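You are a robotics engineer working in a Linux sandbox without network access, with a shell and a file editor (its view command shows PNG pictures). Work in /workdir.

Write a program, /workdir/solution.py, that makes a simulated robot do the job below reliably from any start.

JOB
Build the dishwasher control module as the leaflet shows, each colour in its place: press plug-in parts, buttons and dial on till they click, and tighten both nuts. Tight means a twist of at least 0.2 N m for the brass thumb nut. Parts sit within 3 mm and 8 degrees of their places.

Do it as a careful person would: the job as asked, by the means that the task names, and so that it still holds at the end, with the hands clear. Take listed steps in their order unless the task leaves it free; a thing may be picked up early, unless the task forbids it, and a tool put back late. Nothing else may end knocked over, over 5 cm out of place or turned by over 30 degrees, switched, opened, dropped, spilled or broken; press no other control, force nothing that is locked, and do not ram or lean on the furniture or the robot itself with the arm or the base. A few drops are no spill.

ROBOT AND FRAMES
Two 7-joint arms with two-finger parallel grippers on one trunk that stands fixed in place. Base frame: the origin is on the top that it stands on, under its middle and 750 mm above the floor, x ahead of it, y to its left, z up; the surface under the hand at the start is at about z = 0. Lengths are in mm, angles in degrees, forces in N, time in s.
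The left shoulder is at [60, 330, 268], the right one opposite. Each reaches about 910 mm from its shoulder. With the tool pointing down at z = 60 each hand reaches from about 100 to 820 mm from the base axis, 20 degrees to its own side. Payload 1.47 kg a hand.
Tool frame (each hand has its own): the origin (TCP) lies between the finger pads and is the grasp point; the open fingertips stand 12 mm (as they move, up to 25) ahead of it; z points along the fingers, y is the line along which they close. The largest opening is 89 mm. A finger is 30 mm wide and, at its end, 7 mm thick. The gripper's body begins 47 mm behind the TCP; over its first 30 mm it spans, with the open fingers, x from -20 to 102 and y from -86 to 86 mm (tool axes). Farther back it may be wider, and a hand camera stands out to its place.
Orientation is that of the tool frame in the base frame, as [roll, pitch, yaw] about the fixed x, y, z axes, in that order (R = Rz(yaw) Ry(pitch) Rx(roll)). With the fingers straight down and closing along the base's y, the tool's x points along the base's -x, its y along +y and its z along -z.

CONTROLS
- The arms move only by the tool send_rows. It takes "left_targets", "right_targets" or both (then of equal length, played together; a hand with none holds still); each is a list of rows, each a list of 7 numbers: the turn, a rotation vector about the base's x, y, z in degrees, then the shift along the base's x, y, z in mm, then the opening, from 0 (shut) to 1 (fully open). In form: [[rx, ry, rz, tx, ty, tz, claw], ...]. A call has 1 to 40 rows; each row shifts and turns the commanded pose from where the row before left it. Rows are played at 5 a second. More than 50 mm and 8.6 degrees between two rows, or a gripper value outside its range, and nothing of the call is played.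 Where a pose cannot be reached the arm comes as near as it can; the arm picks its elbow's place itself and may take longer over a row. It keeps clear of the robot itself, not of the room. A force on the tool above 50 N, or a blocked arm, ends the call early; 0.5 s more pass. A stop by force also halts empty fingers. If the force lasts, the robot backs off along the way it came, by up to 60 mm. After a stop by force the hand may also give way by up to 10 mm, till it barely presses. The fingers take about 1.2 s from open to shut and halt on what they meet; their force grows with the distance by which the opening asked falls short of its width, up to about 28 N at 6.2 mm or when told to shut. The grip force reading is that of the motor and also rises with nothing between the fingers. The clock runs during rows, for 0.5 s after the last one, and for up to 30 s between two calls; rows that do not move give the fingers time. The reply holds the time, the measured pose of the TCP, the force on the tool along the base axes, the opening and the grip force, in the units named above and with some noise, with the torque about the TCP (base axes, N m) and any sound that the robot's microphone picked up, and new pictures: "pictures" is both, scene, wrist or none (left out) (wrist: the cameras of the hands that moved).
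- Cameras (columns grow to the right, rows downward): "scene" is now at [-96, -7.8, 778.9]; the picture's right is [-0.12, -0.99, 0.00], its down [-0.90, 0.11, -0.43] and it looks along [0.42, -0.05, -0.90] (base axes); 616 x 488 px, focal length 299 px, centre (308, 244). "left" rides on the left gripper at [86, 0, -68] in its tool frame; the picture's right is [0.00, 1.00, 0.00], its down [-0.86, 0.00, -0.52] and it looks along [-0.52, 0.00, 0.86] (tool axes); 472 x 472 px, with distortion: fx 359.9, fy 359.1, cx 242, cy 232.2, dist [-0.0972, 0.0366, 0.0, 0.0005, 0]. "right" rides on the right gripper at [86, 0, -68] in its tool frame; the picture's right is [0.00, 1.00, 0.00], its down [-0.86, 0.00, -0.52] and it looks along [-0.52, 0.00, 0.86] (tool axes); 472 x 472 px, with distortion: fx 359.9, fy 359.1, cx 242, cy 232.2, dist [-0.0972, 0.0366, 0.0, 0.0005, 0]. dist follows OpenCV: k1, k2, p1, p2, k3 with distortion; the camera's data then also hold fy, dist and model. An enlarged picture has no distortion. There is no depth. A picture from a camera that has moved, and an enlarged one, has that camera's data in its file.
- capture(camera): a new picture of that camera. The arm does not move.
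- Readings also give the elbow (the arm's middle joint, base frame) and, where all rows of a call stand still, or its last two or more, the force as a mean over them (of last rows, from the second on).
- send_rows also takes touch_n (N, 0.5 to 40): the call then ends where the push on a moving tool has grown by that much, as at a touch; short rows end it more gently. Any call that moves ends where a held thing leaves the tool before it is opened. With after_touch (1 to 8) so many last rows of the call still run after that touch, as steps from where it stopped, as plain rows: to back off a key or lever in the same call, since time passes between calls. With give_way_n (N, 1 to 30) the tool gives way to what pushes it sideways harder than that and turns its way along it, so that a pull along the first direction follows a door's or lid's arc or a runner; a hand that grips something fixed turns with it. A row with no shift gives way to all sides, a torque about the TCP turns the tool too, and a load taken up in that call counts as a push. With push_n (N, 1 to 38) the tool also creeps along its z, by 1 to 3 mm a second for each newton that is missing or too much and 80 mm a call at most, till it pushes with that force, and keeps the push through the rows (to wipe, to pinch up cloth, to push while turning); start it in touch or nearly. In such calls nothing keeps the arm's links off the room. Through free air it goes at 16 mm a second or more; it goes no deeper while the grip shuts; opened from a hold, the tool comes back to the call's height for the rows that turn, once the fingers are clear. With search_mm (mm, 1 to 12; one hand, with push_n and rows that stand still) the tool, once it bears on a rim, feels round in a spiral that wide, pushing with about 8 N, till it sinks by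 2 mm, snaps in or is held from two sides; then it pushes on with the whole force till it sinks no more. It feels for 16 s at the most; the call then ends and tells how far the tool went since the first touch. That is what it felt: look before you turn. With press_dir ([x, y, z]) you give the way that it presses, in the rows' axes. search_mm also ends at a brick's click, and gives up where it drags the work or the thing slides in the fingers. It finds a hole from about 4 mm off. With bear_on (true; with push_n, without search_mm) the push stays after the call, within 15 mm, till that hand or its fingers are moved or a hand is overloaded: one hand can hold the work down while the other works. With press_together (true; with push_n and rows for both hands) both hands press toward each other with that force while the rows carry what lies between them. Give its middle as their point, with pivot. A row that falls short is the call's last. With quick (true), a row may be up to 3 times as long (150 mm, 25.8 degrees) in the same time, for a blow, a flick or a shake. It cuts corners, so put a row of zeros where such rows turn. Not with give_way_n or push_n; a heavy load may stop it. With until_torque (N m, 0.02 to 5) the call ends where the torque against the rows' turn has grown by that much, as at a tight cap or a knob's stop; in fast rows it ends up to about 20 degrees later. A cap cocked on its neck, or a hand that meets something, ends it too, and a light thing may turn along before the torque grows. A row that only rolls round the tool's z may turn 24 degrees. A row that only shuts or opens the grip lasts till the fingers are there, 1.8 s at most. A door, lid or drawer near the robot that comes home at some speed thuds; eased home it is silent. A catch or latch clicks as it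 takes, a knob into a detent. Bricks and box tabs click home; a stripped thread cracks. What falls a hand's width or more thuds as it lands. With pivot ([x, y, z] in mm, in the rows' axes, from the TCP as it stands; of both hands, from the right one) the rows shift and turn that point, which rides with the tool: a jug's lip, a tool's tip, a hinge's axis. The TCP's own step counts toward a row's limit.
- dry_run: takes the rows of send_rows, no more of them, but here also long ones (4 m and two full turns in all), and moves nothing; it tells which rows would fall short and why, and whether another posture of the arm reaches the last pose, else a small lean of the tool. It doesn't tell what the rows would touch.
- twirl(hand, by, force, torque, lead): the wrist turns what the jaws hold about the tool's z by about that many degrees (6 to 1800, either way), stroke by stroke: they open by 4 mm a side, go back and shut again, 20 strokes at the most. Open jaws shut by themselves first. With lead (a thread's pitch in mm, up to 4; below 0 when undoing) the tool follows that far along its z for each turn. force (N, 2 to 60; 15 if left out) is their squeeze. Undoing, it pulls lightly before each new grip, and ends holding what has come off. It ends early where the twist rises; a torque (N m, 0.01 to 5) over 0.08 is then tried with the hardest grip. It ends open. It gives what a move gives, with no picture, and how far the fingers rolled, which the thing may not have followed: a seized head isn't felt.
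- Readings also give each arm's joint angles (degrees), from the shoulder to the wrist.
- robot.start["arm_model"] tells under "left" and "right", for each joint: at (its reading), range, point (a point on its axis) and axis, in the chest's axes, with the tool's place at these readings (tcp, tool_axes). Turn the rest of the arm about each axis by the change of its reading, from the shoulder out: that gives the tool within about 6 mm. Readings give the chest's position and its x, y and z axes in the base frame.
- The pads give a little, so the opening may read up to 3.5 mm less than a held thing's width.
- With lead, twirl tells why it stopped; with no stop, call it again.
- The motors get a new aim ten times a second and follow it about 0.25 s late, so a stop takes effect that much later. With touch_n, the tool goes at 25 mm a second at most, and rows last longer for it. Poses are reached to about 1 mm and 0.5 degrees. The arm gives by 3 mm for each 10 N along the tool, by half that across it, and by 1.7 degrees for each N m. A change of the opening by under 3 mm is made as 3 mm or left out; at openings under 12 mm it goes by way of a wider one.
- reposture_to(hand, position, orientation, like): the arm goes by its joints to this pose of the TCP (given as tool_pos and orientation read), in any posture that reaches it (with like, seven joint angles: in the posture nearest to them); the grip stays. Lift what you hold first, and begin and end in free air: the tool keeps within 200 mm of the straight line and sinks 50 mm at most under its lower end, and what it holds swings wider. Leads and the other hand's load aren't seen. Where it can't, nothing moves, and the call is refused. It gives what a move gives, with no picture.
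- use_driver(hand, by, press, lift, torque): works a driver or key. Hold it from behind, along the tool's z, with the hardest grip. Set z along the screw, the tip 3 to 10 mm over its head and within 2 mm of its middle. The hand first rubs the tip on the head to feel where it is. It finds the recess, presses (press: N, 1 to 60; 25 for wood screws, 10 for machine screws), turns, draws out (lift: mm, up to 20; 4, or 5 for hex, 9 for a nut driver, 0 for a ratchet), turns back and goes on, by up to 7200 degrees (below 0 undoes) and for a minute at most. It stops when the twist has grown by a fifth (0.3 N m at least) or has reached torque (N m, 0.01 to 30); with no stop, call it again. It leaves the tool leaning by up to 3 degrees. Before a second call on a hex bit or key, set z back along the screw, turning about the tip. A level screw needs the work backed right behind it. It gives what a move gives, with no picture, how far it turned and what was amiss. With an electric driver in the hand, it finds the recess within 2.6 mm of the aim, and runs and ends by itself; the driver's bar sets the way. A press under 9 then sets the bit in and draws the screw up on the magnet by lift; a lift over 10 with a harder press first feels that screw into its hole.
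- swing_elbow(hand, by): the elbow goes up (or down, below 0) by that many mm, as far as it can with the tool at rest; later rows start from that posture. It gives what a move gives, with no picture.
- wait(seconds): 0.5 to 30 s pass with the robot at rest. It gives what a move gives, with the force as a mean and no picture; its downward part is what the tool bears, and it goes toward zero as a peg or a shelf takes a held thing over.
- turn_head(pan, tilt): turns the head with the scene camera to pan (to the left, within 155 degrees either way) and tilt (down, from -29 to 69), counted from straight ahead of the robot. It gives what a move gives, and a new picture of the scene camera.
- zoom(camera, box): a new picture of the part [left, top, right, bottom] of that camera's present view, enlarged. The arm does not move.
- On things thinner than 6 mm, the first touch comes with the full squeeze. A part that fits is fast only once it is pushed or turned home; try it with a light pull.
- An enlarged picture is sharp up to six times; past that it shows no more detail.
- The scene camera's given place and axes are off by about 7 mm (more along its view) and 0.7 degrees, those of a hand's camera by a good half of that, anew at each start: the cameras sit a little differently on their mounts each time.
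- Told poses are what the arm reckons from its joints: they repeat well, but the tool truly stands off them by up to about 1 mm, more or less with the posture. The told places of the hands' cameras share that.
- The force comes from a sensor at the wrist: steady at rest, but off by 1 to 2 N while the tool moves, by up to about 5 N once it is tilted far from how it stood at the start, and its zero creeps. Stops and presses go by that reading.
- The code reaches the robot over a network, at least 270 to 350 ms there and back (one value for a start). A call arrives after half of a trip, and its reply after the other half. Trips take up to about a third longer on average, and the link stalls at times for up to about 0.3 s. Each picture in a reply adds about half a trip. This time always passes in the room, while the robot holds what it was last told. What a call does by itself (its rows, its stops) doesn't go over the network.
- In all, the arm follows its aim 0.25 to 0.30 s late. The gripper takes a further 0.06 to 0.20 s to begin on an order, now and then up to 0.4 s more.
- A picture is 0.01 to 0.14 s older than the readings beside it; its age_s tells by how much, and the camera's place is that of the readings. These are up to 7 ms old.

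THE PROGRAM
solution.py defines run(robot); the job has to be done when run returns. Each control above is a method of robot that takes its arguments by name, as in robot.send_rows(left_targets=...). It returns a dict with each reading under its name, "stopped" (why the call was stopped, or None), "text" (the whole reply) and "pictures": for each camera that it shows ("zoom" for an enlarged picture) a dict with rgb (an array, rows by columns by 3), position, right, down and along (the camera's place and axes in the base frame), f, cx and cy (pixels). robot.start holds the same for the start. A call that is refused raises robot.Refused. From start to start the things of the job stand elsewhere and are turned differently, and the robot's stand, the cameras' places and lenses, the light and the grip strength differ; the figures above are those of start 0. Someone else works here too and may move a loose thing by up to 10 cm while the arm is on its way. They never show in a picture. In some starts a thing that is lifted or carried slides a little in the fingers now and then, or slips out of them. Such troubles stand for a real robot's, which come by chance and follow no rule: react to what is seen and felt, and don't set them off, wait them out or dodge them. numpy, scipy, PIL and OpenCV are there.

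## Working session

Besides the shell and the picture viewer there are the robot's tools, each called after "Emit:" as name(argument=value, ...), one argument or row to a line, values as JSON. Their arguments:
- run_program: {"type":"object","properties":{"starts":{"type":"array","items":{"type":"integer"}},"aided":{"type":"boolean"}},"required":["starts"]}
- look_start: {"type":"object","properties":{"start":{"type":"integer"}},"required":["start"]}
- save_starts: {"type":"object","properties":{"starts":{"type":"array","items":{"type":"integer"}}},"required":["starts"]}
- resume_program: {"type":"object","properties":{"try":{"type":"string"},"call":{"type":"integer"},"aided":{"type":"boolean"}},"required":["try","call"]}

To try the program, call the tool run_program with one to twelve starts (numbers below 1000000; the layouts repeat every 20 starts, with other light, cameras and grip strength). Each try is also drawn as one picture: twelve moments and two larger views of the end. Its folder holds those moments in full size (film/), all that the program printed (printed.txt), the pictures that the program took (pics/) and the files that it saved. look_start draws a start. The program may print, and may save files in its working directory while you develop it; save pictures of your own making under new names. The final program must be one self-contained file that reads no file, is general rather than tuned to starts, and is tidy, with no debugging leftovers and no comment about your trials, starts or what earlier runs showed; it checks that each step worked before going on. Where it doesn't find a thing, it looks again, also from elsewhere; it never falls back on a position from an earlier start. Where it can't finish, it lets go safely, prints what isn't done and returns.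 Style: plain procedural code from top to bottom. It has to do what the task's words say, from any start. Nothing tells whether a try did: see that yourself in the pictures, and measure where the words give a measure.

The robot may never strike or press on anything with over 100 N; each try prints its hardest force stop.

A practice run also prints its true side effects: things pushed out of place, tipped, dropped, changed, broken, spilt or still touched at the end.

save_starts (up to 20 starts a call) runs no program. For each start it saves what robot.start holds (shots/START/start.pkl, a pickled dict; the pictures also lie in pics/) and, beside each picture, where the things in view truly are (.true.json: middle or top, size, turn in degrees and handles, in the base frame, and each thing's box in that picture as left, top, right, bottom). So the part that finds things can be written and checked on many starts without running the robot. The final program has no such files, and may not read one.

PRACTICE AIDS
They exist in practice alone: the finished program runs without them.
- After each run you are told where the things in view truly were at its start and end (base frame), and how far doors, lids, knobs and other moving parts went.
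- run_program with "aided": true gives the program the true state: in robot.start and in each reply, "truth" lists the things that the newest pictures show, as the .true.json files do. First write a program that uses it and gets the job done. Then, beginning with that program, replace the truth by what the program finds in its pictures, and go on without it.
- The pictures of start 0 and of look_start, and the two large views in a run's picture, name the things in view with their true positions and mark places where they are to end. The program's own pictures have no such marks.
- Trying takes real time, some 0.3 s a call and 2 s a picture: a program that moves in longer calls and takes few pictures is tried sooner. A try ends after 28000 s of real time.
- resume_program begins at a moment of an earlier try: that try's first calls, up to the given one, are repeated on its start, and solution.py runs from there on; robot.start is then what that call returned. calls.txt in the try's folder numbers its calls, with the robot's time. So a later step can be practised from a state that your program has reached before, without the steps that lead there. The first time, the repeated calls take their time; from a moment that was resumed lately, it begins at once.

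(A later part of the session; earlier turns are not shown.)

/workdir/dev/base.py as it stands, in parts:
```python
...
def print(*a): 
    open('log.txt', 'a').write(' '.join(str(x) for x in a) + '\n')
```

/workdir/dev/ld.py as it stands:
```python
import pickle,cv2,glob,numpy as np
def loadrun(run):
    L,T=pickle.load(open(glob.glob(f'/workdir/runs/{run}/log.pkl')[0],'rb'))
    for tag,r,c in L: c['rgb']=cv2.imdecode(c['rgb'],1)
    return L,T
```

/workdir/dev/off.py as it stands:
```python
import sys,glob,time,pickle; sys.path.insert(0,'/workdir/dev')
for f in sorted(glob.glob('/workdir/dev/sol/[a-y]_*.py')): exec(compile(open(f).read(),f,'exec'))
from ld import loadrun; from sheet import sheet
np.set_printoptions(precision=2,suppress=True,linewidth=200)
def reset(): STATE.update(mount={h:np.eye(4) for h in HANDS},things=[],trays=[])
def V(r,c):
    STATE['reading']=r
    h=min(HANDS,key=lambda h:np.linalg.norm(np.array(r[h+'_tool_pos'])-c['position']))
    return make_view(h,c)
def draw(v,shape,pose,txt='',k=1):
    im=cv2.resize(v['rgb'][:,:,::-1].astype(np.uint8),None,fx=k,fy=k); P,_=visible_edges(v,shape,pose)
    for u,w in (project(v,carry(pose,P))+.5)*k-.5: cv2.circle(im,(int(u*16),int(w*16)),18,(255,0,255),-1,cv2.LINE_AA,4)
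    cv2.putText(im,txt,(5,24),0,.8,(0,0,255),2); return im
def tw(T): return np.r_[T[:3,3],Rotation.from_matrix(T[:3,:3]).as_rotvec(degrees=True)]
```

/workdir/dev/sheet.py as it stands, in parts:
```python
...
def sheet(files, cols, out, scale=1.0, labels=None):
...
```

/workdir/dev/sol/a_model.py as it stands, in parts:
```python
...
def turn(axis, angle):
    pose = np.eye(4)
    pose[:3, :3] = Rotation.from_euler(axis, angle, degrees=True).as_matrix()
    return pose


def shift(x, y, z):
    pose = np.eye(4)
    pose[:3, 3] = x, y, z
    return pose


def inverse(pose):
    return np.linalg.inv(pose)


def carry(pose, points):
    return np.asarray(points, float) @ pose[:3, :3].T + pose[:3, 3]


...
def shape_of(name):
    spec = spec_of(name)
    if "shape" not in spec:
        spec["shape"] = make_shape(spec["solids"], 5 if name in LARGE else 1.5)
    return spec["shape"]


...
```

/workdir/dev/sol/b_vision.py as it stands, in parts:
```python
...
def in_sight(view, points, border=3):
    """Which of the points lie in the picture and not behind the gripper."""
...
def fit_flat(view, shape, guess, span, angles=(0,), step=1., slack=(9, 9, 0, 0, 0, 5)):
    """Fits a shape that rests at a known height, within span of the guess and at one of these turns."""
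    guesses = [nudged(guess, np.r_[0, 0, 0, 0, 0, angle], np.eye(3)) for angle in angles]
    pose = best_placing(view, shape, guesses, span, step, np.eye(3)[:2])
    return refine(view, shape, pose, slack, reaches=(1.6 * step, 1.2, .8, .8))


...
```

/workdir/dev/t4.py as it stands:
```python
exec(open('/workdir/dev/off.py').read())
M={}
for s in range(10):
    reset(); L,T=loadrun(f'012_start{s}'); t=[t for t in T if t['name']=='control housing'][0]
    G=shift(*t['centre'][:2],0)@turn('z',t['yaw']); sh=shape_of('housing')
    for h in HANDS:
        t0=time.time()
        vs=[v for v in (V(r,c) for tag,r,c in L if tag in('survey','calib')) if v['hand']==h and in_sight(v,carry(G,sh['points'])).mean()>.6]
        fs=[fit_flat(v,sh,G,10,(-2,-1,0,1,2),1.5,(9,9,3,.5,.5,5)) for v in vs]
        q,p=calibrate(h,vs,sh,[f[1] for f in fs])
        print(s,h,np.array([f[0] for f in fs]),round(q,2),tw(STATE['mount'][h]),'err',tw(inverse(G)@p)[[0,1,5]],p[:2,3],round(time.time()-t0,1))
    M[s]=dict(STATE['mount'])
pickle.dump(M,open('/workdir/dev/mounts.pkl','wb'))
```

```bash
cd /workdir && cat dev/base.py && cat dev/e10.py && cat dev/sheet.py dev/sh.py
```

```text
import numpy as np, cv2, time, pickle
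from scipy.spatial.transform import Rotation as Rot
np.set_printoptions(precision=2, suppress=True, linewidth=200)
S = {'cmd': {}, 'log': []}
def rpy(o): return Rot.from_euler('xyz', o, degrees=True).as_matrix()
def Rz(a): return Rot.from_euler('z', a, degrees=True).as_matrix()
def Ry(a): return Rot.from_euler('y', a, degrees=True).as_matrix()
def Rx(a): return Rot.from_euler('x', a, degrees=True).as_matrix()
DOWN = np.diag([-1., 1., -1.])
def tool(az, tilt=0.):
    "az: direction of the camera from the tool; tilt>0 raises the camera side"
    return Rz(az) @ Ry(-tilt) @ np.diag([1., -1., -1.])
def note(r, tag=None):
    if 'left_tool_pos' in r: S['r'] = r
    if r.get('pictures'): S['log'].append((tag, {k: v for k, v in S['r'].items() if k not in ('pictures', 'text')}, r['pictures']))
    return r
def pose(h):
    r = S['r']
    return np.array(r[h+'_tool_pos'], float), rpy(r[h+'_orientation'])
def resync(h): S['cmd'][h] = pose(h)
def begin(robot):
    note(robot.start)
    for h in ('left', 'right'): resync(h)
def rows_to(h, p, R, claw, step=45., turn=8., spin=None):
    p0, R0 = S['cmd'][h]
    d = np.array(p, float) - p0
    if spin is None: spin = 0.
    rv = Rot.from_matrix(Rz(-spin) @ R @ R0.T).as_rotvec(degrees=True)
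    n = max(1, int(np.ceil(max(np.linalg.norm(d)/step, (np.linalg.norm(rv)+abs(spin))/turn))))
    Rs = [Rz(spin*k/n) @ Rot.from_rotvec(rv*k/n, degrees=True).as_matrix() for k in range(n+1)]
    return [[float(x) for x in list(Rot.from_matrix(Rs[k+1] @ Rs[k].T).as_rotvec(degrees=True)) + list(d/n) + [claw]] for k in range(n)]
def move(robot, h, p, R, claw=1., step=45., spin=None, still=0, tag=None, **kw):
    rows = rows_to(h, p, R, claw, step, spin=spin) + [[0,0,0,0,0,0,claw]]*still
    while len(rows) > 40:
        note(robot.send_rows(**{h+'_targets': rows[:40]})); rows = rows[40:]
    r = note(robot.send_rows(**{h+'_targets': rows}, **kw), tag)
    S['cmd'][h] = (np.array(p, float), R)
    q, Q = pose(h)
    print('move', h, np.array(p), 'err', q-p, Rot.from_matrix(Q@R.T).as_rotvec(degrees=True), 'stop', r['stopped'], 'j', r[h+'_joint angles'], 'F', r[h+'_force'], 'o', r[h+'_opening'], r[h+'_grip_force'])
    extra = [l for l in r['text'].split('\n') if not l.startswith(('left_', 'right_', 'clock', 'chest', 'head', 'left joints', 'right joints'))]
    if extra: print('    ', extra)
    if r['stopped']: resync(h)
    return r
def save(name='log'):
    pickle.dump(S['log'], open(name+'.pkl','wb'))
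CAM_P = np.array([86.4, 0, -67.5])
def project(c, P):
    P = np.atleast_2d(np.array(P, float)) - c['position']
    z = P @ c['along']; x = P @ c['right'] / z; y = P @ c['down'] / z
    if 'dist' in c:
        k1, k2, p1, p2, k3 = c['dist']; r2 = x*x + y*y
        g = 1 + k1*r2 + k2*r2*r2 + k3*r2**3
        x, y = x*g + 2*p1*x*y + p2*(r2+2*x*x), y*g + p1*(r2+2*y*y) + 2*p2*x*y
    return np.c_[c['cx'] + c['f']*x, c['cy'] + c.get('fy', c['f'])*y]
def zoom_at(robot, h, c, P, size, tag=None):
    u, v = project(c, P)[0]
    half = min(236, max(39.5, size/2 * c['f'] / ((np.array(P)-c['position']) @ c['along'])))
    u = np.clip(u, half, 472-half); v = np.clip(v, half, 472-half)
    return note(robot.zoom(camera=h, box=[float(u-half), float(v-half), float(u+half), float(v+half)]), tag)['pictures']['zoom']
def cam_move(robot, h, cpos, R, claw=1., **kw):
    return move(robot, h, np.array(cpos) - R @ CAM_P, R, claw, **kw)
def aim(robot, h, P, dist, R, claw=1., **kw):
    "put the camera so that its axis passes through P"
    a = R @ np.array([-0.5153, 0, 0.857])
    return cam_move(robot, h, np.array(P) - dist*a, R, claw, **kw)
def cap(robot, h, tag=None):
    return note(robot.capture(camera=h), tag)['pictures'][h]
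def chain(h, q):
    m = S['arm'][h]; R = np.eye(3); t = np.zeros(3); pts = []; axs = []
    for i in range(7):
        a = np.array(m['axis'][i]); p = np.array(m['point'][i]) + S['chest']
        pts.append(R @ p + t); axs.append(R @ a)
        Q = Rot.from_rotvec(a / np.linalg.norm(a) * np.radians(q[i] - m['at'][i])).as_matrix()
        t = t + R @ (p - Q @ p); R = R @ Q
    return R @ (np.array(m['tcp']) + S['chest']) + t, R @ np.array(m['tool_axes']).T, np.array(pts), np.array(axs)
def ik(h, p, R, q0=None, j3=0.):
    sg = -1. if h == 'left' else 1.
    if q0 is None:
        sh = np.array(S['arm'][h]['point'][0]); az = np.degrees(np.arctan2(p[1]-sh[1], p[0]-sh[0]))
        caz = np.degrees(np.arctan2(R[1,1], R[0,1])) + 90
        q0 = np.array([sg*az, -10, j3, 130, 0, 60, sg*((az - caz + 180) % 360 - 180)])
    q = np.array(q0, float); free = [0,1,3,4,5,6]
    for it in range(60):
        t, Q, pts, axs = chain(h, q)
        e = np.r_[p - t, 200*Rot.from_matrix(R @ Q.T).as_rotvec()]
        if np.linalg.norm(e) < .05: break
        J = np.c_[np.cross(axs, t - pts), 200*axs].T[:, free]
        d = np.degrees(np.linalg.solve(J.T @ J + 4*np.eye(6), J.T @ e))
        q[free] += d * min(1, 20/np.abs(d).max())
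    q[6] = (q[6] + 180) % 360 - 180
    return q, np.linalg.norm(e)
def begin(robot):
    note(robot.start)
    S['arm'] = robot.start['arm_model']; S['chest'] = np.array(robot.start['chest position'])
    for h in ('left', 'right'): resync(h)
def repost(robot, h, p, R):
    q, e = ik(h, np.array(p, float), R)
    try:
        r = note(robot.reposture_to(hand=h, position=[float(x) for x in p], orientation=[float(x) for x in Rot.from_matrix(R).as_euler('xyz', degrees=True)], like=[float(x) for x in q]))
    except robot.Refused as ex:
        print('refused', h, p, q, ex); return None
    S['cmd'][h] = (np.array(p, float), R)
    a, Q = pose(h)
    print('repost', h, np.array(p), 'err', a-p, Rot.from_matrix(Q@R.T).as_rotvec(degrees=True), 'want', q, 'j', r[h+'_joint angles'], r['clock'], r['stopped'])
    return r
def spin_m(axis, ang):
    K = np.cross(np.eye(3), axis / np.linalg.norm(axis)); a = np.radians(ang)[:, None, None]
    return np.eye(3) + np.sin(a) * K + (1 - np.cos(a)) * (K @ K)
def fk(h, q):
    m = S['arm'][h]; R = np.tile(np.eye(3), (len(q), 1, 1)); t = np.zeros((len(q), 3)); pts = []; axs = []
    for i in range(7):
        a = np.array(m['axis'][i]); p = np.array(m['point'][i]) + S['chest']
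        pts.append(R @ p + t); axs.append(R @ a)
        R = R @ spin_m(a, q[:, i] - m['at'][i]); t = pts[-1] - R @ p
    return R @ (np.array(m['tcp']) + S['chest']) + t, R @ np.array(m['tool_axes']).T, np.stack(pts, 1), np.stack(axs, 1)
def postures(h, p, R):
    m = S['arm'][h]; sg = m['axis'][0][2]; sh = np.array(m['point'][0]) + S['chest']
    w = p - 200 * R[:, 2] - sh; az = np.arctan2(w[1], w[0]); n = np.array([-np.sin(az), np.cos(az), 0])
    side = np.array([0, 60, -60, 120, -120, 180, -180, 230, -230.])
    caz = np.degrees(np.arctan2(R[1, 1], R[0, 1])) + 90
    q = np.tile([sg * np.degrees(az), -25, 0, 140, 0, 60, sg * ((np.degrees(az) - caz + 180) % 360 - 180)], (len(side), 1))
    for it in range(40):
        t, Q, pts, axs = fk(h, q)
        e = np.c_[p - t, 200 * Rot.from_matrix(R @ Q.transpose(0, 2, 1)).as_rotvec(), .3 * (side - (pts[:, 3] - sh) @ n)]
        Je = np.cross(axs, pts[:, 3:4] - pts) @ n * (np.arange(7) < 3)
        J = np.concatenate([np.cross(axs, t[:, None] - pts), 200 * axs, .3 * Je[..., None]], 2)
        d = np.degrees(np.linalg.solve(J @ J.transpose(0, 2, 1) + 50 * np.eye(7), (J @ e[..., None])))[..., 0]
        q += d * np.minimum(1, 15 / np.abs(d).max(1))[:, None]
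    q[:, 6] = (q[:, 6] + 180) % 360 - 180
    rg = np.array(m['range']); mar = np.minimum(q - rg[:, 0], rg[:, 1] - q)
    cost = np.abs(side) / 60 + (np.maximum(0, [25, 20, 30, 12, 30, 20, 25] - mar) ** 2).sum(1) / 40 + 100 * (mar.min(1) < 1) + np.minimum(200, 20 * np.linalg.norm(e[:, :6], axis=1))
    k = np.argsort(cost)
    return cost[k], q[k], pts[k]
def repost(robot, h, p, R, low=None):
    p = np.array(p, float)
    c, q, _ = postures(h, p if low is None else np.array(low, float), R)
    if low is not None:
        c2, q2, _ = postures(h, p, R); q = q2[[np.argmin(np.abs(q2 - q[0])[:, [0, 2, 4, 6]].sum(1) + 1000 * (c2 > 100))]]
    try:
        r = note(robot.reposture_to(hand=h, position=[float(x) for x in p], orientation=[float(x) for x in Rot.from_matrix(R).as_euler('xyz', degrees=True)], like=[float(x) for x in q[0]]))
    except robot.Refused as ex:
        print('refused', h, p, q[0], ex); return None
    S['cmd'][h] = (p, R)
    print('repost', h, p, 'cost', round(c[0],1), 'want', q[0].round(), 'j', r[h+'_joint angles'], r['clock'], r['stopped'])
    return r
def rel(robot, h, rows, **kw):
    r = note(robot.send_rows(**{h+'_targets': [[float(x) for x in w] for w in rows]}, **kw)); resync(h)
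    print('rel', h, r[h+'_tool_pos'], r[h+'_orientation'], 'F', r[h+'_force'], 'T', r[h+'_wrist_torque'], 'o', r[h+'_opening'], r[h+'_grip_force'], 'stop:', r['stopped'], [l for l in r['text'].split('\n') if not l.startswith(('left_', 'right_', 'clock', 'chest', 'head', 'left joints', 'right joints'))], [k for k in r if not k.startswith(('left', 'right', 'clock', 'chest', 'head','stopped','text','pictures'))])
    return r
import builtins
LOG = []
def print(*a): 
    open('log.txt', 'a').write(' '.join(str(x) for x in a) + '\n')
import numpy as np, cv2, pickle, time
from scipy.spatial.transform import Rotation as Rot
S = {'log': []}
SH = {'left': np.array([60., 330.]), 'right': np.array([60., -330.])}
def Rz(a): return Rot.from_euler('z', a, degrees=True).as_matrix()
def Ry(a): return Rot.from_euler('y', a, degrees=True).as_matrix()
def tool(az, tilt=0.): return Rz(az) @ Ry(-tilt) @ np.diag([1., -1., -1.])
def wrap(a): return (a + 180) % 360 - 180
def heading(v): return np.degrees(np.arctan2(v[1], v[0]))
CAM_P = np.array([86.4, 0, -67.5]); CAM_R = np.array([[0, 1, 0], [-.857, 0, -.5153], [-.5153, 0, .857]]).T
def log(*a): open('log.txt', 'a').write(' '.join(str(x) for x in a) + '\n')
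def note(r, tag=None):
    if 'left_tool_pos' in r: S['r'] = r
    for c in r.get('pictures', {}).values():
        c = dict(c); c['rgb'] = cv2.imencode('.png', c['rgb'])[1]; S['log'].append((tag, {k: v for k, v in S['r'].items() if k not in ('pictures', 'text', 'truth')}, c))
    for t in r.get('truth', []): S.setdefault('truth', {})[(t['name'], tuple(t.get('centre', [])))] = t
    return r
def pose(h): return np.array(S['r'][h+'_tool_pos'], float), Rot.from_euler('xyz', S['r'][h+'_orientation'], degrees=True).as_matrix()
def go(robot, h, p, az, tilt, claw=1., tag=None, **kw):
    p0, R0 = pose(h); az0 = heading(R0[:, 1]) + 90; t0 = np.degrees(np.arcsin(R0[2, 0])); p = np.array(p, float)
    j7 = S['r'][h+'_joint angles'][6] * (1 if h == 'left' else -1); o0 = heading(p0[:2] - SH[h]); o1 = heading(p[:2] - SH[h])
    az0 = o0 + j7 + wrap(az0 - o0 - j7); az = o1 + wrap(az - o1)
    n = int(np.ceil(max(np.linalg.norm(p - p0) / 48, np.hypot(az - az0, tilt - t0) / 8, 1)))
    Rs = [R0] + [tool(az0 + (az - az0) * k / n, t0 + (tilt - t0) * k / n) for k in range(1, n + 1)]
    rows = [[float(x) for x in np.r_[Rot.from_matrix(b @ a.T).as_rotvec(degrees=True), (p - p0) / n, claw]] for a, b in zip(Rs, Rs[1:])] + [[0, 0, 0, 0, 0, 0, claw]]
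    t = time.time(); d = robot.dry_run(**{h+'_targets': rows[:40]})['text']; t = time.time() - t
    while len(rows) > 40: note(robot.send_rows(**{h+'_targets': rows[:40]})); rows = rows[40:]
    r = note(robot.send_rows(**{h+'_targets': rows}, **kw), tag)
    log(h, r['clock'], p.round(), round(az), tilt, 'err', (pose(h)[0] - p).round(1), r[h+'_joint angles'], r['stopped'], round(t, 2), d[:200] if 'every' not in d else '')
    return r
def zoom(robot, h, P, size, tag):
    p, R = pose(h); q = (np.array(P) - p - R @ CAM_P) @ (R @ CAM_R); x = q[:2] / q[2]; r2 = x @ x
    u, v = np.array([242, 232.2]) + 359.5 * x * (1 - .0972 * r2 + .0366 * r2 * r2); half = max(39.5, size / 2 * 360 / q[2])
    u, v = np.clip([u, v], half, 472 - half)
    note(robot.zoom(camera=h, box=[float(u - half), float(v - half), float(u + half), float(v + half)]), tag)
def run(robot):
    note(robot.start, 'start')
    for h in ('left', 'right'):
        p, R = pose(h); go(robot, h, [min(p[0], 320), p[1], 330], heading(R[:, 1]) + 90, 0)
    T = [t for t in S['truth'].values() if 'centre' in t]
    H = np.array([t['centre'] for t in T if t['name'] == 'control housing'][0]) * [1, 1, 0]
    for h, ys in (('right', (-600, -380, -160)), ('left', (60, 270, 500))):
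        if h == 'left': go(robot, 'right', [280, -620, 320], -50, 0)
        for k, y in enumerate(ys):
            R = tool(0, 28); p = np.array([345, y, 420]) - R @ CAM_P
            if k == 0:
                o = heading(p[:2] - SH[h]); sg = -1 if h == 'left' else 1
                try: note(robot.reposture_to(hand=h, position=[float(x) for x in p], orientation=[float(x) for x in Rot.from_matrix(R).as_euler('xyz', degrees=True)], like=[float(x) for x in (sg * o, -40, 0, 130, 0, 60, sg * o)]))
                except robot.Refused as e: log('refused', e)
            go(robot, h, p, 0, 28, tag='survey', pictures='wrist')
            T = [t for t in S['truth'].values() if 'centre' in t]
            for t in T:
                if max(t.get('size', [99])) < 50 and min(abs(t['centre'][1] - np.array([-600, -380, -160, 60, 270, 500]))) == abs(t['centre'][1] - y): zoom(robot, h, t['centre'], 80, ('far', t))
    for h in ('left', 'right'):
        o = heading(H[:2] - SH[h])
        for az in (o - 75, o + 75):
            R = tool(az, 15); go(robot, h, H + R[:, 0] * -25 - 330 * R @ CAM_R[:, 2] - R @ CAM_P, az, 15, tag='calib', pictures='wrist')
        for t in T:
            c = np.array(t['centre'])
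            if max(t.get('size', [99])) < 50 and (c[1] > 0) == (h == 'left') and np.linalg.norm(c[:2] - SH[h]) > 230:
                o = heading(c[:2] - SH[h]); az = t['yaw'] + (90 if t['tilt'] > 45 else 0)
                az = min((az, az + 180), key=lambda a: abs(abs(wrap(a - o)) - 110))
                if h == 'right': az = o - 110 if c[1] < -300 else o + 110
                go(robot, h, c + [0, 0, 95], az, 0, .4); zoom(robot, h, c, 70, ('near', t))
        go(robot, h, [280, SH[h][1] * 1.88, 320], 50 * np.sign(SH[h][1]), 0)
    pickle.dump((S['log'], list(S['truth'].values())), open('log.pkl', 'wb'))
import cv2, numpy as np, sys
def sheet(files, cols, out, scale=1.0, labels=None):
    ims=[cv2.imread(f) if isinstance(f,str) else f for f in files]
    ims=[cv2.resize(i,None,fx=scale,fy=scale,interpolation=cv2.INTER_AREA if scale<1 else cv2.INTER_CUBIC) for i in ims]
    h=max(i.shape[0] for i in ims); w=max(i.shape[1] for i in ims)
    rows=(len(ims)+cols-1)//cols
    S=np.zeros((rows*h,cols*w,3),np.uint8)
    for k,i in enumerate(ims):
        r,c=divmod(k,cols)
        S[r*h:r*h+i.shape[0],c*w:c*w+i.shape[1]]=i
        if labels: cv2.putText(S,str(labels[k]),(c*w+4,r*h+16),0,0.55,(0,0,255),2)
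    cv2.imwrite(out,S)
if __name__=='__main__':
    out=sys.argv[1]; cols=int(sys.argv[2]); sc=float(sys.argv[3]); fs=sys.argv[4:]
    sheet(fs,cols,out,sc,[f.split('/')[-1][:-4] for f in fs])
import sys,glob,cv2; sys.path.insert(0,'/workdir/dev')
from sheet import sheet
# usage: sh.py run first last cols scale [flip]
run=sorted(glob.glob(f'/workdir/runs/{sys.argv[1]}*'))[-1]
fs=sorted(glob.glob(run+'/pics/*.png'),key=lambda f:int(f.split('/')[-1].split('_')[0]))
a,b=int(sys.argv[2]),int(sys.argv[3])
fs=[f for f in fs if a<=int(f.split('/')[-1].split('_')[0])<=b]
ims=[cv2.imread(f) for f in fs]
if len(sys.argv)>6: ims=[i[::-1,::-1].copy() for i in ims]
sheet(ims,int(sys.argv[4]),'/workdir/dev/s1.png',float(sys.argv[5]),[f.split('/')[-1][:-4] for f in fs])
print(len(fs))
```

```bash
cd /workdir && cat dev/fitlib.py dev/fh2.py dev/t2.py; python3 dev/t4.py
```

```text
exec(open('/workdir/dev/base.py').read())
import json,glob
from scipy.optimize import least_squares
def load(run,n):
    f=glob.glob(f'/workdir/runs/{run}*/pics/{n:03d}_*.json')[0]; c=json.load(open(f))
    for k in ('position','right','down','along'): c[k]=np.array(c[k])
    c['rgb']=cv2.imread(f[:-4]+'png')[:,:,::-1].copy(); return c
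def camR(c): return Rot.from_matrix(np.array([c['right'],c['down'],c['along']]).T).as_matrix()
def withpose(c,R,p):
    d=dict(c); d['right'],d['down'],d['along']=R.T; d['position']=p; return d
def adj(c,m):
    R=camR(c); return withpose(c,R@Rot.from_rotvec(m[3:6],degrees=True).as_matrix(),c['position']+R@m[:3])
def seg(a,b,n,trim=.08):
    a=np.array(a,float);b=np.array(b,float); t=np.linspace(trim,1-trim,n)[:,None]
    return np.c_[a+(b-a)*t, np.tile((b-a)/np.linalg.norm(b-a),(n,1))]
def rect(x,y,z,w,d,n=6,m=None,trim=.1):
    c=[(x-w/2,y-d/2,z),(x+w/2,y-d/2,z),(x+w/2,y+d/2,z),(x-w/2,y+d/2,z)]
    return np.vstack([seg(c[i],c[(i+1)%4],(n,m or n)[i%2],trim) for i in range(4)])
def circ(x,y,z,r,n=16):
    a=np.arange(n)*2*np.pi/n
    return np.c_[x+r*np.cos(a),y+r*np.sin(a),z+0*a,-np.sin(a),np.cos(a),0*a]
def cylsil(x,y,z0,z1,r,eye,n=5):
    d=np.array([eye[0]-x,eye[1]-y]); a=np.arctan2(d[1],d[0]); b=np.arccos(min(1,r/np.linalg.norm(d)))
    return np.vstack([seg((x+r*np.cos(t),y+r*np.sin(t),z0),(x+r*np.cos(t),y+r*np.sin(t),z1),n) for t in (a+b,a-b)])
def hidden(P,eye,solids,eps=.15):
    d=eye-P; d[np.abs(d)<1e-9]=1e-9; out=np.zeros(len(P),bool)
    for s in solids:
        if len(s)==6:
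            x,y,w,dd,z0,z1=s; lo=np.array([x-w/2,y-dd/2,z0])+eps; hi=np.array([x+w/2,y+dd/2,z1])-eps
            a=(lo-P)/d;b=(hi-P)/d; t0=np.minimum(a,b).max(1);t1=np.maximum(a,b).min(1)
        else:
            x,y,r,z0,z1=s; o=P[:,:2]-[x,y]; A=(d[:,:2]**2).sum(1);B=(o*d[:,:2]).sum(1);C=(o*o).sum(1)-(r-eps)**2
            D=B*B-A*C; q=np.sqrt(np.maximum(D,0)); a=(z0+eps-P[:,2])/d[:,2];b=(z1-eps-P[:,2])/d[:,2]
            t0=np.maximum((-B-q)/A,np.minimum(a,b));t1=np.minimum((-B+q)/A,np.maximum(a,b)); t1[D<0]=-1
        out|=(t1>np.maximum(t0,0))&(t0<1)
    return out
def find(img,uv,n,reach,thr=6):
    s=np.arange(-reach-1.5,reach+1.51,.5); tau=np.c_[-n[:,1],n[:,0]]
    prof=0
    for t in (-1.2,0,1.2):
        q=(uv[:,None]+s[None,:,None]*n[:,None]+t*tau[:,None]).astype(np.float32)
        prof=prof+cv2.remap(img,q[...,0],q[...,1],cv2.INTER_LINEAR,borderMode=cv2.BORDER_REPLICATE)/3
    g=np.linalg.norm(prof[:,4:]-prof[:,:-4],axis=2); s=s[2:-2]
    pk=(g[:,1:-1]>=g[:,:-2])&(g[:,1:-1]>g[:,2:])
    sc=g[:,1:-1]*pk*np.exp(-.5*(s[1:-1]/reach*1.3)**2); k=sc.argmax(1)+1; i=np.arange(len(uv))
    a,b,c=g[i,k-1],g[i,k],g[i,k+1]
    return s[k]+.25*(a-c)/np.minimum(a-2*b+c,-1e-6), (sc.max(1)>thr)
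def fit(model,par,free,cams,groups,reaches,out=None,half=0.,fixmount=False):
    "par has ox oy oz yaw and m0..m5; per-group pose slack"
    G=sorted(set(groups)); x=np.r_[[par[k] for k in free],np.zeros(6*len(G))]; nf=len(free)
    imgs=[cv2.GaussianBlur(c['rgb'].astype(np.float32),(0,0),.6) for c in cams]
    def state(x):
        p=dict(par); p.update(zip(free,x[:nf])); R=Rz(p['yaw']); o=np.array([p['ox'],p['oy'],p['oz']]); cs=[]
        for c,g in zip(cams,groups):
            k=nf+6*G.index(g); c=adj(c,np.array([p[f'm{i}'] for i in range(6)])+x[k:k+6])
            cs.append(withpose(c,R.T@camR(c),R.T@(c['position']-o)))
        return p,cs
    for reach in reaches:
        p,cs=state(x); M=[]
        for c,img in zip(cs,imgs):
            E,sol=model(p,c['position']); uv=project(c,E[:,:3])-half; t=project(c,E[:,:3]+.1*E[:,3:])-half-uv; t/=np.linalg.norm(t,axis=1)[:,None]; n=np.c_[-t[:,1],t[:,0]]
            ok=~hidden(E[:,:3],c['position'],sol)&(uv>3).all(1)&(uv<468).all(1)&((E[:,:3]-c['position'])@c['along']>50)
            rp=max(1.5,reach*c['f']/np.linalg.norm(c['position']))
            d,good=find(img,uv,n,rp); ok&=good
            M.append((ok,(uv+d[:,None]*n)[ok],n[ok],rp))
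        def res(x):
            p,cs=state(x); r=[]
            for c,(ok,q,n,rp) in zip(cs,M):
                E,_=model(p,c['position']); e=((project(c,E[ok,:3])-half-q)*n).sum(1); sc=max(.4,rp/4)
                r.append(np.sign(e)*np.sqrt(np.log1p((e/sc)**2)))
            return np.r_[np.concatenate(r),x[nf:]/np.tile([.3,.3,.3,.06,.06,.06],len(G)),[(p[f'm{i}'])/(3 if i<3 else .4) for i in range(6)]]
        x=least_squares(res,x,max_nfev=6,x_scale='jac').x
    p,cs=state(x)
    es=[np.median(np.abs(((project(c,model(p,c['position'])[0][ok,:3])-half-q)*n).sum(1))) for c,(ok,q,n,rp) in zip(cs,M)]
    print('med px',np.array(es)); print({k:round(float(p[k]),2) for k in free}); print(x[nf:].reshape(-1,6))
    if out:
        from sheet import sheet
        ims=[]
        for c in cs:
            im=cv2.resize(c['rgb'][:,:,::-1],None,fx=2,fy=2,interpolation=cv2.INTER_CUBIC); E,sol=model(p,c['position'])
            for u,v in (project(c,E[~hidden(E[:,:3],c['position'],sol),:3])-half)*2+.5: 
                if abs(u)<2000 and abs(v)<2000: cv2.circle(im,(int(u*16),int(v*16)),16,(0,0,255),-1,cv2.LINE_AA,4)
            ims.append(im)
        sheet([ims[i] for i in out],2,'/workdir/dev/s1.png')
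    return p
exec(open('fh.py').read().split("p=fit(outline")[0])
p=pickle.load(open('ph.pkl','rb')); p.update(oz=-.5,bt=6,wh=24,ow=264,od=144,iw=256,id=136,rl=200,rw=4,rh=16,ry=42,bh=18)
p=fit(model,p,[k for k in p if k not in ('fl','lw','lz0','lz1','tr','sh','bt')],cams,groups,[2,1.5,1,.7,.6],out=[3,5,7,11],half=.5)
pickle.dump(p,open('ph2.pkl','wb'))
import shutil; shutil.copy('s1.png','s2.png')
par=dict(ox=276,oy=-477,oz=8,yaw=-88,**{f'm{i}':p[f'm{i}'] for i in range(6)},t=26,hx=108,hy=10,hr=3.5,s0=-90,s1=-62,s2=-34,s3=-6,s4=92,sy=-42,sr=6,wx=42,wy=-42,ww=44,wd=17,gx=0,gy=8,gw=96,gd=12,gh=42)
def model(p,eye):
    E=[rect(0,0,p['t'],264,144,30,18,.03),rect(0,0,0,264,144,20,12,.03),rect(p['wx'],p['wy'],p['t'],p['ww'],p['wd'],6,3),rect(p['gx'],p['gy'],p['gh'],p['gw'],p['gd'],14,4)]
    E+=[circ(s*p['hx'],p['hy'],p['t'],p['hr'],12) for s in (-1,1)]+[circ(p[f's{k}'],p['sy'],p['t'],p['sr'],16) for k in range(5)]
    return np.vstack(E),[(0,0,264,144,0,p['t']),(p['gx'],p['gy'],p['gw'],p['gd'],0,p['gh'])]
cams=[load('004',n) for n in (19,20)]+[load('006',n) for n in (64,65,69,70,74,75,78,79)]
groups=[0,0,1,1,2,2,3,3,4,4]
p=fit(model,par,['ox','oy','yaw','t'],cams,groups,[4,3,2],half=.5)
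p=fit(model,p,list(p),cams,groups,[2,1.5,1,.7,.6],out=[2,4,7,8],half=.5)
pickle.dump(p,open('pf.pkl','wb'))
a=cv2.imread('s1.png');b=cv2.imread('s2.png'); a=(255*(a/255.)**.6).astype(np.uint8)
cv2.imwrite('s1.png',np.vstack([a[:944],b[:944]]))
exec(open('dev/base.py').read())
L4=[]
import json,glob
def load(run,n):
    f=glob.glob(f'runs/{run}*/pics/{n:03d}_*.json')[0]; c=json.load(open(f))
    for k in ('position','right','down','along'): c[k]=np.array(c[k])
    c['rgb']=cv2.imread(f[:-4]+'png')[:,:,::-1].copy(); return c
def ortho(c, o, yaw, z, xr, yr, s):
    X,Y=np.meshgrid(np.arange(xr[0],xr[1],1/s), np.arange(yr[1],yr[0],-1/s))
    P=np.c_[X.ravel(),Y.ravel(),0*X.ravel()]@Rz(yaw).T+[o[0],o[1],z]
    uv=project(c,P).reshape(X.shape+(2,)).astype(np.float32)
    return cv2.remap(c['rgb'],uv[...,0],uv[...,1],cv2.INTER_CUBIC)[:,:,::-1].copy()
def grid(im,xr,yr,s,step=10):
    im=im.copy(); o=im.copy()
    for x in range(int(np.ceil(xr[0]/step))*step,xr[1],step):
        u=int((x-xr[0])*s); cv2.line(o,(u,0),(u,im.shape[0]),(255,0,255),1); cv2.putText(im,str(x),(u+1,12),0,.4,(0,255,255),1);cv2.putText(o,str(x),(u+1,12),0,.4,(0,255,255),1)
    for y in range(int(np.ceil(yr[0]/step))*step,yr[1],step):
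        v=int((yr[1]-y)*s); cv2.line(o,(0,v),(im.shape[1],v),(255,0,255),1); cv2.putText(im,str(y),(1,v-1),0,.4,(0,255,255),1);cv2.putText(o,str(y),(1,v-1),0,.4,(0,255,255),1)
    return cv2.addWeighted(im,.7,o,.3,0)
if __name__=='__main__':
    xr,yr,s=(-130,130),(-70,70),7
    a=ortho(load('004',26),(251,290),-90,10,xr,yr,s); b=ortho(load('004',27),(251,290),-90,10,xr,yr,s)
    a[:,:910]=b[:,:910]
    cv2.imwrite('dev/s1.png',grid(a,xr,yr,s))
    xr,yr,s=(-150,150),(-90,90),3
    a=ortho(load('004',13),(261,-117),144,8,xr,yr,s)
    b=ortho(load('004',18),(276,-477),-88,36,xr,yr,s)
    cv2.imwrite('dev/s2.png',np.hstack([grid(a,xr,yr,s,20),grid(b,xr,yr,s,20)]))
0 left [0.63 0.66 0.61] 0.63 [ 0.65  1.89 -2.39  0.18 -0.12 -0.79] err [-0.5   0.37  1.21] [ 261.18 -117.59] 0.6
0 right [0.69 0.53 0.7 ] 0.52 [-1.85  0.25 -0.15  0.23  0.85 -1.09] err [0.15 2.75 1.56] [ 259.26 -119.13] 0.6
1 left [0.67 0.68 0.69] 0.68 [-2.98  3.61  1.01  0.03 -0.28 -0.13] err [-0.04  0.01  0.44] [ 257.96 -116.98] 0.6
1 right [0.57 0.49 0.61] 0.54 [ 2.56 -0.63 -1.18  0.09 -0.28  0.57] err [ 0.81 -1.78 -0.3 ] [ 258.25 -118.94] 0.6
2 left [0.67 0.66] 0.66 [ 1.69  0.61 -0.13  0.4   0.06 -0.02] err [-0.37  0.08 -0.24] [ 247.38 -158.05] 0.4
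2 right [0.55 0.46 0.47] 0.46 [ 5.47  0.78 -2.26 -0.03  0.05  0.47] err [-0.62  2.27 -0.74] [ 247.81 -160.21] 0.6
3 left [0.68 0.55 0.53] 0.53 [ 3.62  5.73  4.77  0.13 -0.53 -0.72] err [1.13 1.39 0.87] [219.33 -86.2 ] 0.6
3 right [0.61 0.64 0.58] 0.64 [-3.13  0.28 -2.96 -0.07 -0.22  0.33] err [ 0.4  -1.06 -0.42] [216.92 -85.35] 0.6
4 left [0.67 0.69 0.63] 0.63 [-0.86  1.42  0.44  0.45 -0.12 -0.4 ] err [ 0.18 -0.23  0.66] [170.27  59.13] 0.6
4 right [0.69 0.73] 0.69 [-1.42 -0.2   0.26 -0.18 -0.1   0.  ] err [ 0.6  -0.16  0.28] [170.3   59.55] 0.4
5 left [0.67 0.6 ] 0.6 [ 0.64 -0.    0.09  0.36  0.01 -0.01] err [-0.28  1.17  0.43] [ 274.09 -157.2 ] 0.4
5 right [0.64 0.62 0.62] 0.6 [ 2.79 -1.77 -0.25  0.01 -0.33  0.5 ] err [ 0.95  1.04 -0.03] [ 272.9  -156.88] 0.6
6 left [0.63 0.64 0.68] 0.62 [-3.04  1.47  0.29  0.07 -0.26 -0.06] err [ 0.28 -0.61  0.36] [251.07 -55.67] 0.6
6 right [0.71 0.69 0.68] 0.68 [ 2.01 -0.19  0.06  0.04 -0.04 -0.26] err [-0.16 -0.92  0.13] [250.56 -55.82] 0.6
7 left [0.67 0.65 0.68] 0.62 [-2.86  2.33  0.37  0.07 -0.31 -0.52] err [ 0.21 -1.7   0.24] [ 219.09 -114.29] 0.6
7 right [0.68 0.64 0.63] 0.61 [-1.45  2.4  -0.12  0.22  0.17  0.28] err [-1.08 -1.18 -0.46] [ 220.27 -115.02] 0.6
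8 left [0.63 0.66 0.66] 0.63 [ 0.49  0.06  0.18  0.03 -0.07  0.45] err [ 0.7  -1.18 -0.44] [ 273.39 -107.32] 0.6
8 right [0.52 0.61 0.56] 0.49 [ 7.16 -3.85 -0.54  0.35 -0.7   1.91] err [ 1.71  0.54 -1.98] [ 274.79 -105.89] 0.6
9 left [0.63 0.64 0.64] 0.62 [ 0.55 -0.18 -0.74  0.22 -0.09 -0.06] err [-0.7  -1.    0.13] [180.86 -87.58] 0.6
9 right [0.63 0.63 0.66] 0.6 [ 0.77  1.5   0.78 -0.14  0.31  0.02] err [-0.14 -0.2   0.3 ] [181.77 -87.92] 0.6
```

```bash
cd /workdir && cat > dev/t5.py <<'E'
exec(open('/workdir/dev/off.py').read())
s=int(sys.argv[1]); h=sys.argv[2]
reset(); L,T=loadrun(f'012_start{s}'); t=[t for t in T if t['name']=='control housing'][0]
G=shift(*t['centre'][:2],0)@turn('z',t['yaw']); sh=shape_of('housing')
vs=[v for v in (V(r,c) for tag,r,c in L if tag in('survey','calib')) if v['hand']==h and in_sight(v,carry(G,sh['points'])).mean()>.6]
fs=[fit_flat(v,sh,G,10,(-2,-1,0,1,2),1.5,(9,9,3,.5,.5,5)) for v in vs]
ims=[draw(v,sh,f[1],str(round(f[0],2)),2) for v,f in zip(vs,fs)]
for f in fs: print(tw(inverse(G)@f[1]))
sheet(ims[-2:],2,'/workdir/dev/s1.png')
E
python3 dev/t5.py 0 right
```

```text
[ 6.67 -1.52 -2.18 -0.06 -0.3   0.48]
[ 2.04  0.85  0.15  0.14 -0.04  0.29]
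[ 0.13  5.38 -3.46  0.41  0.02  0.27]
```

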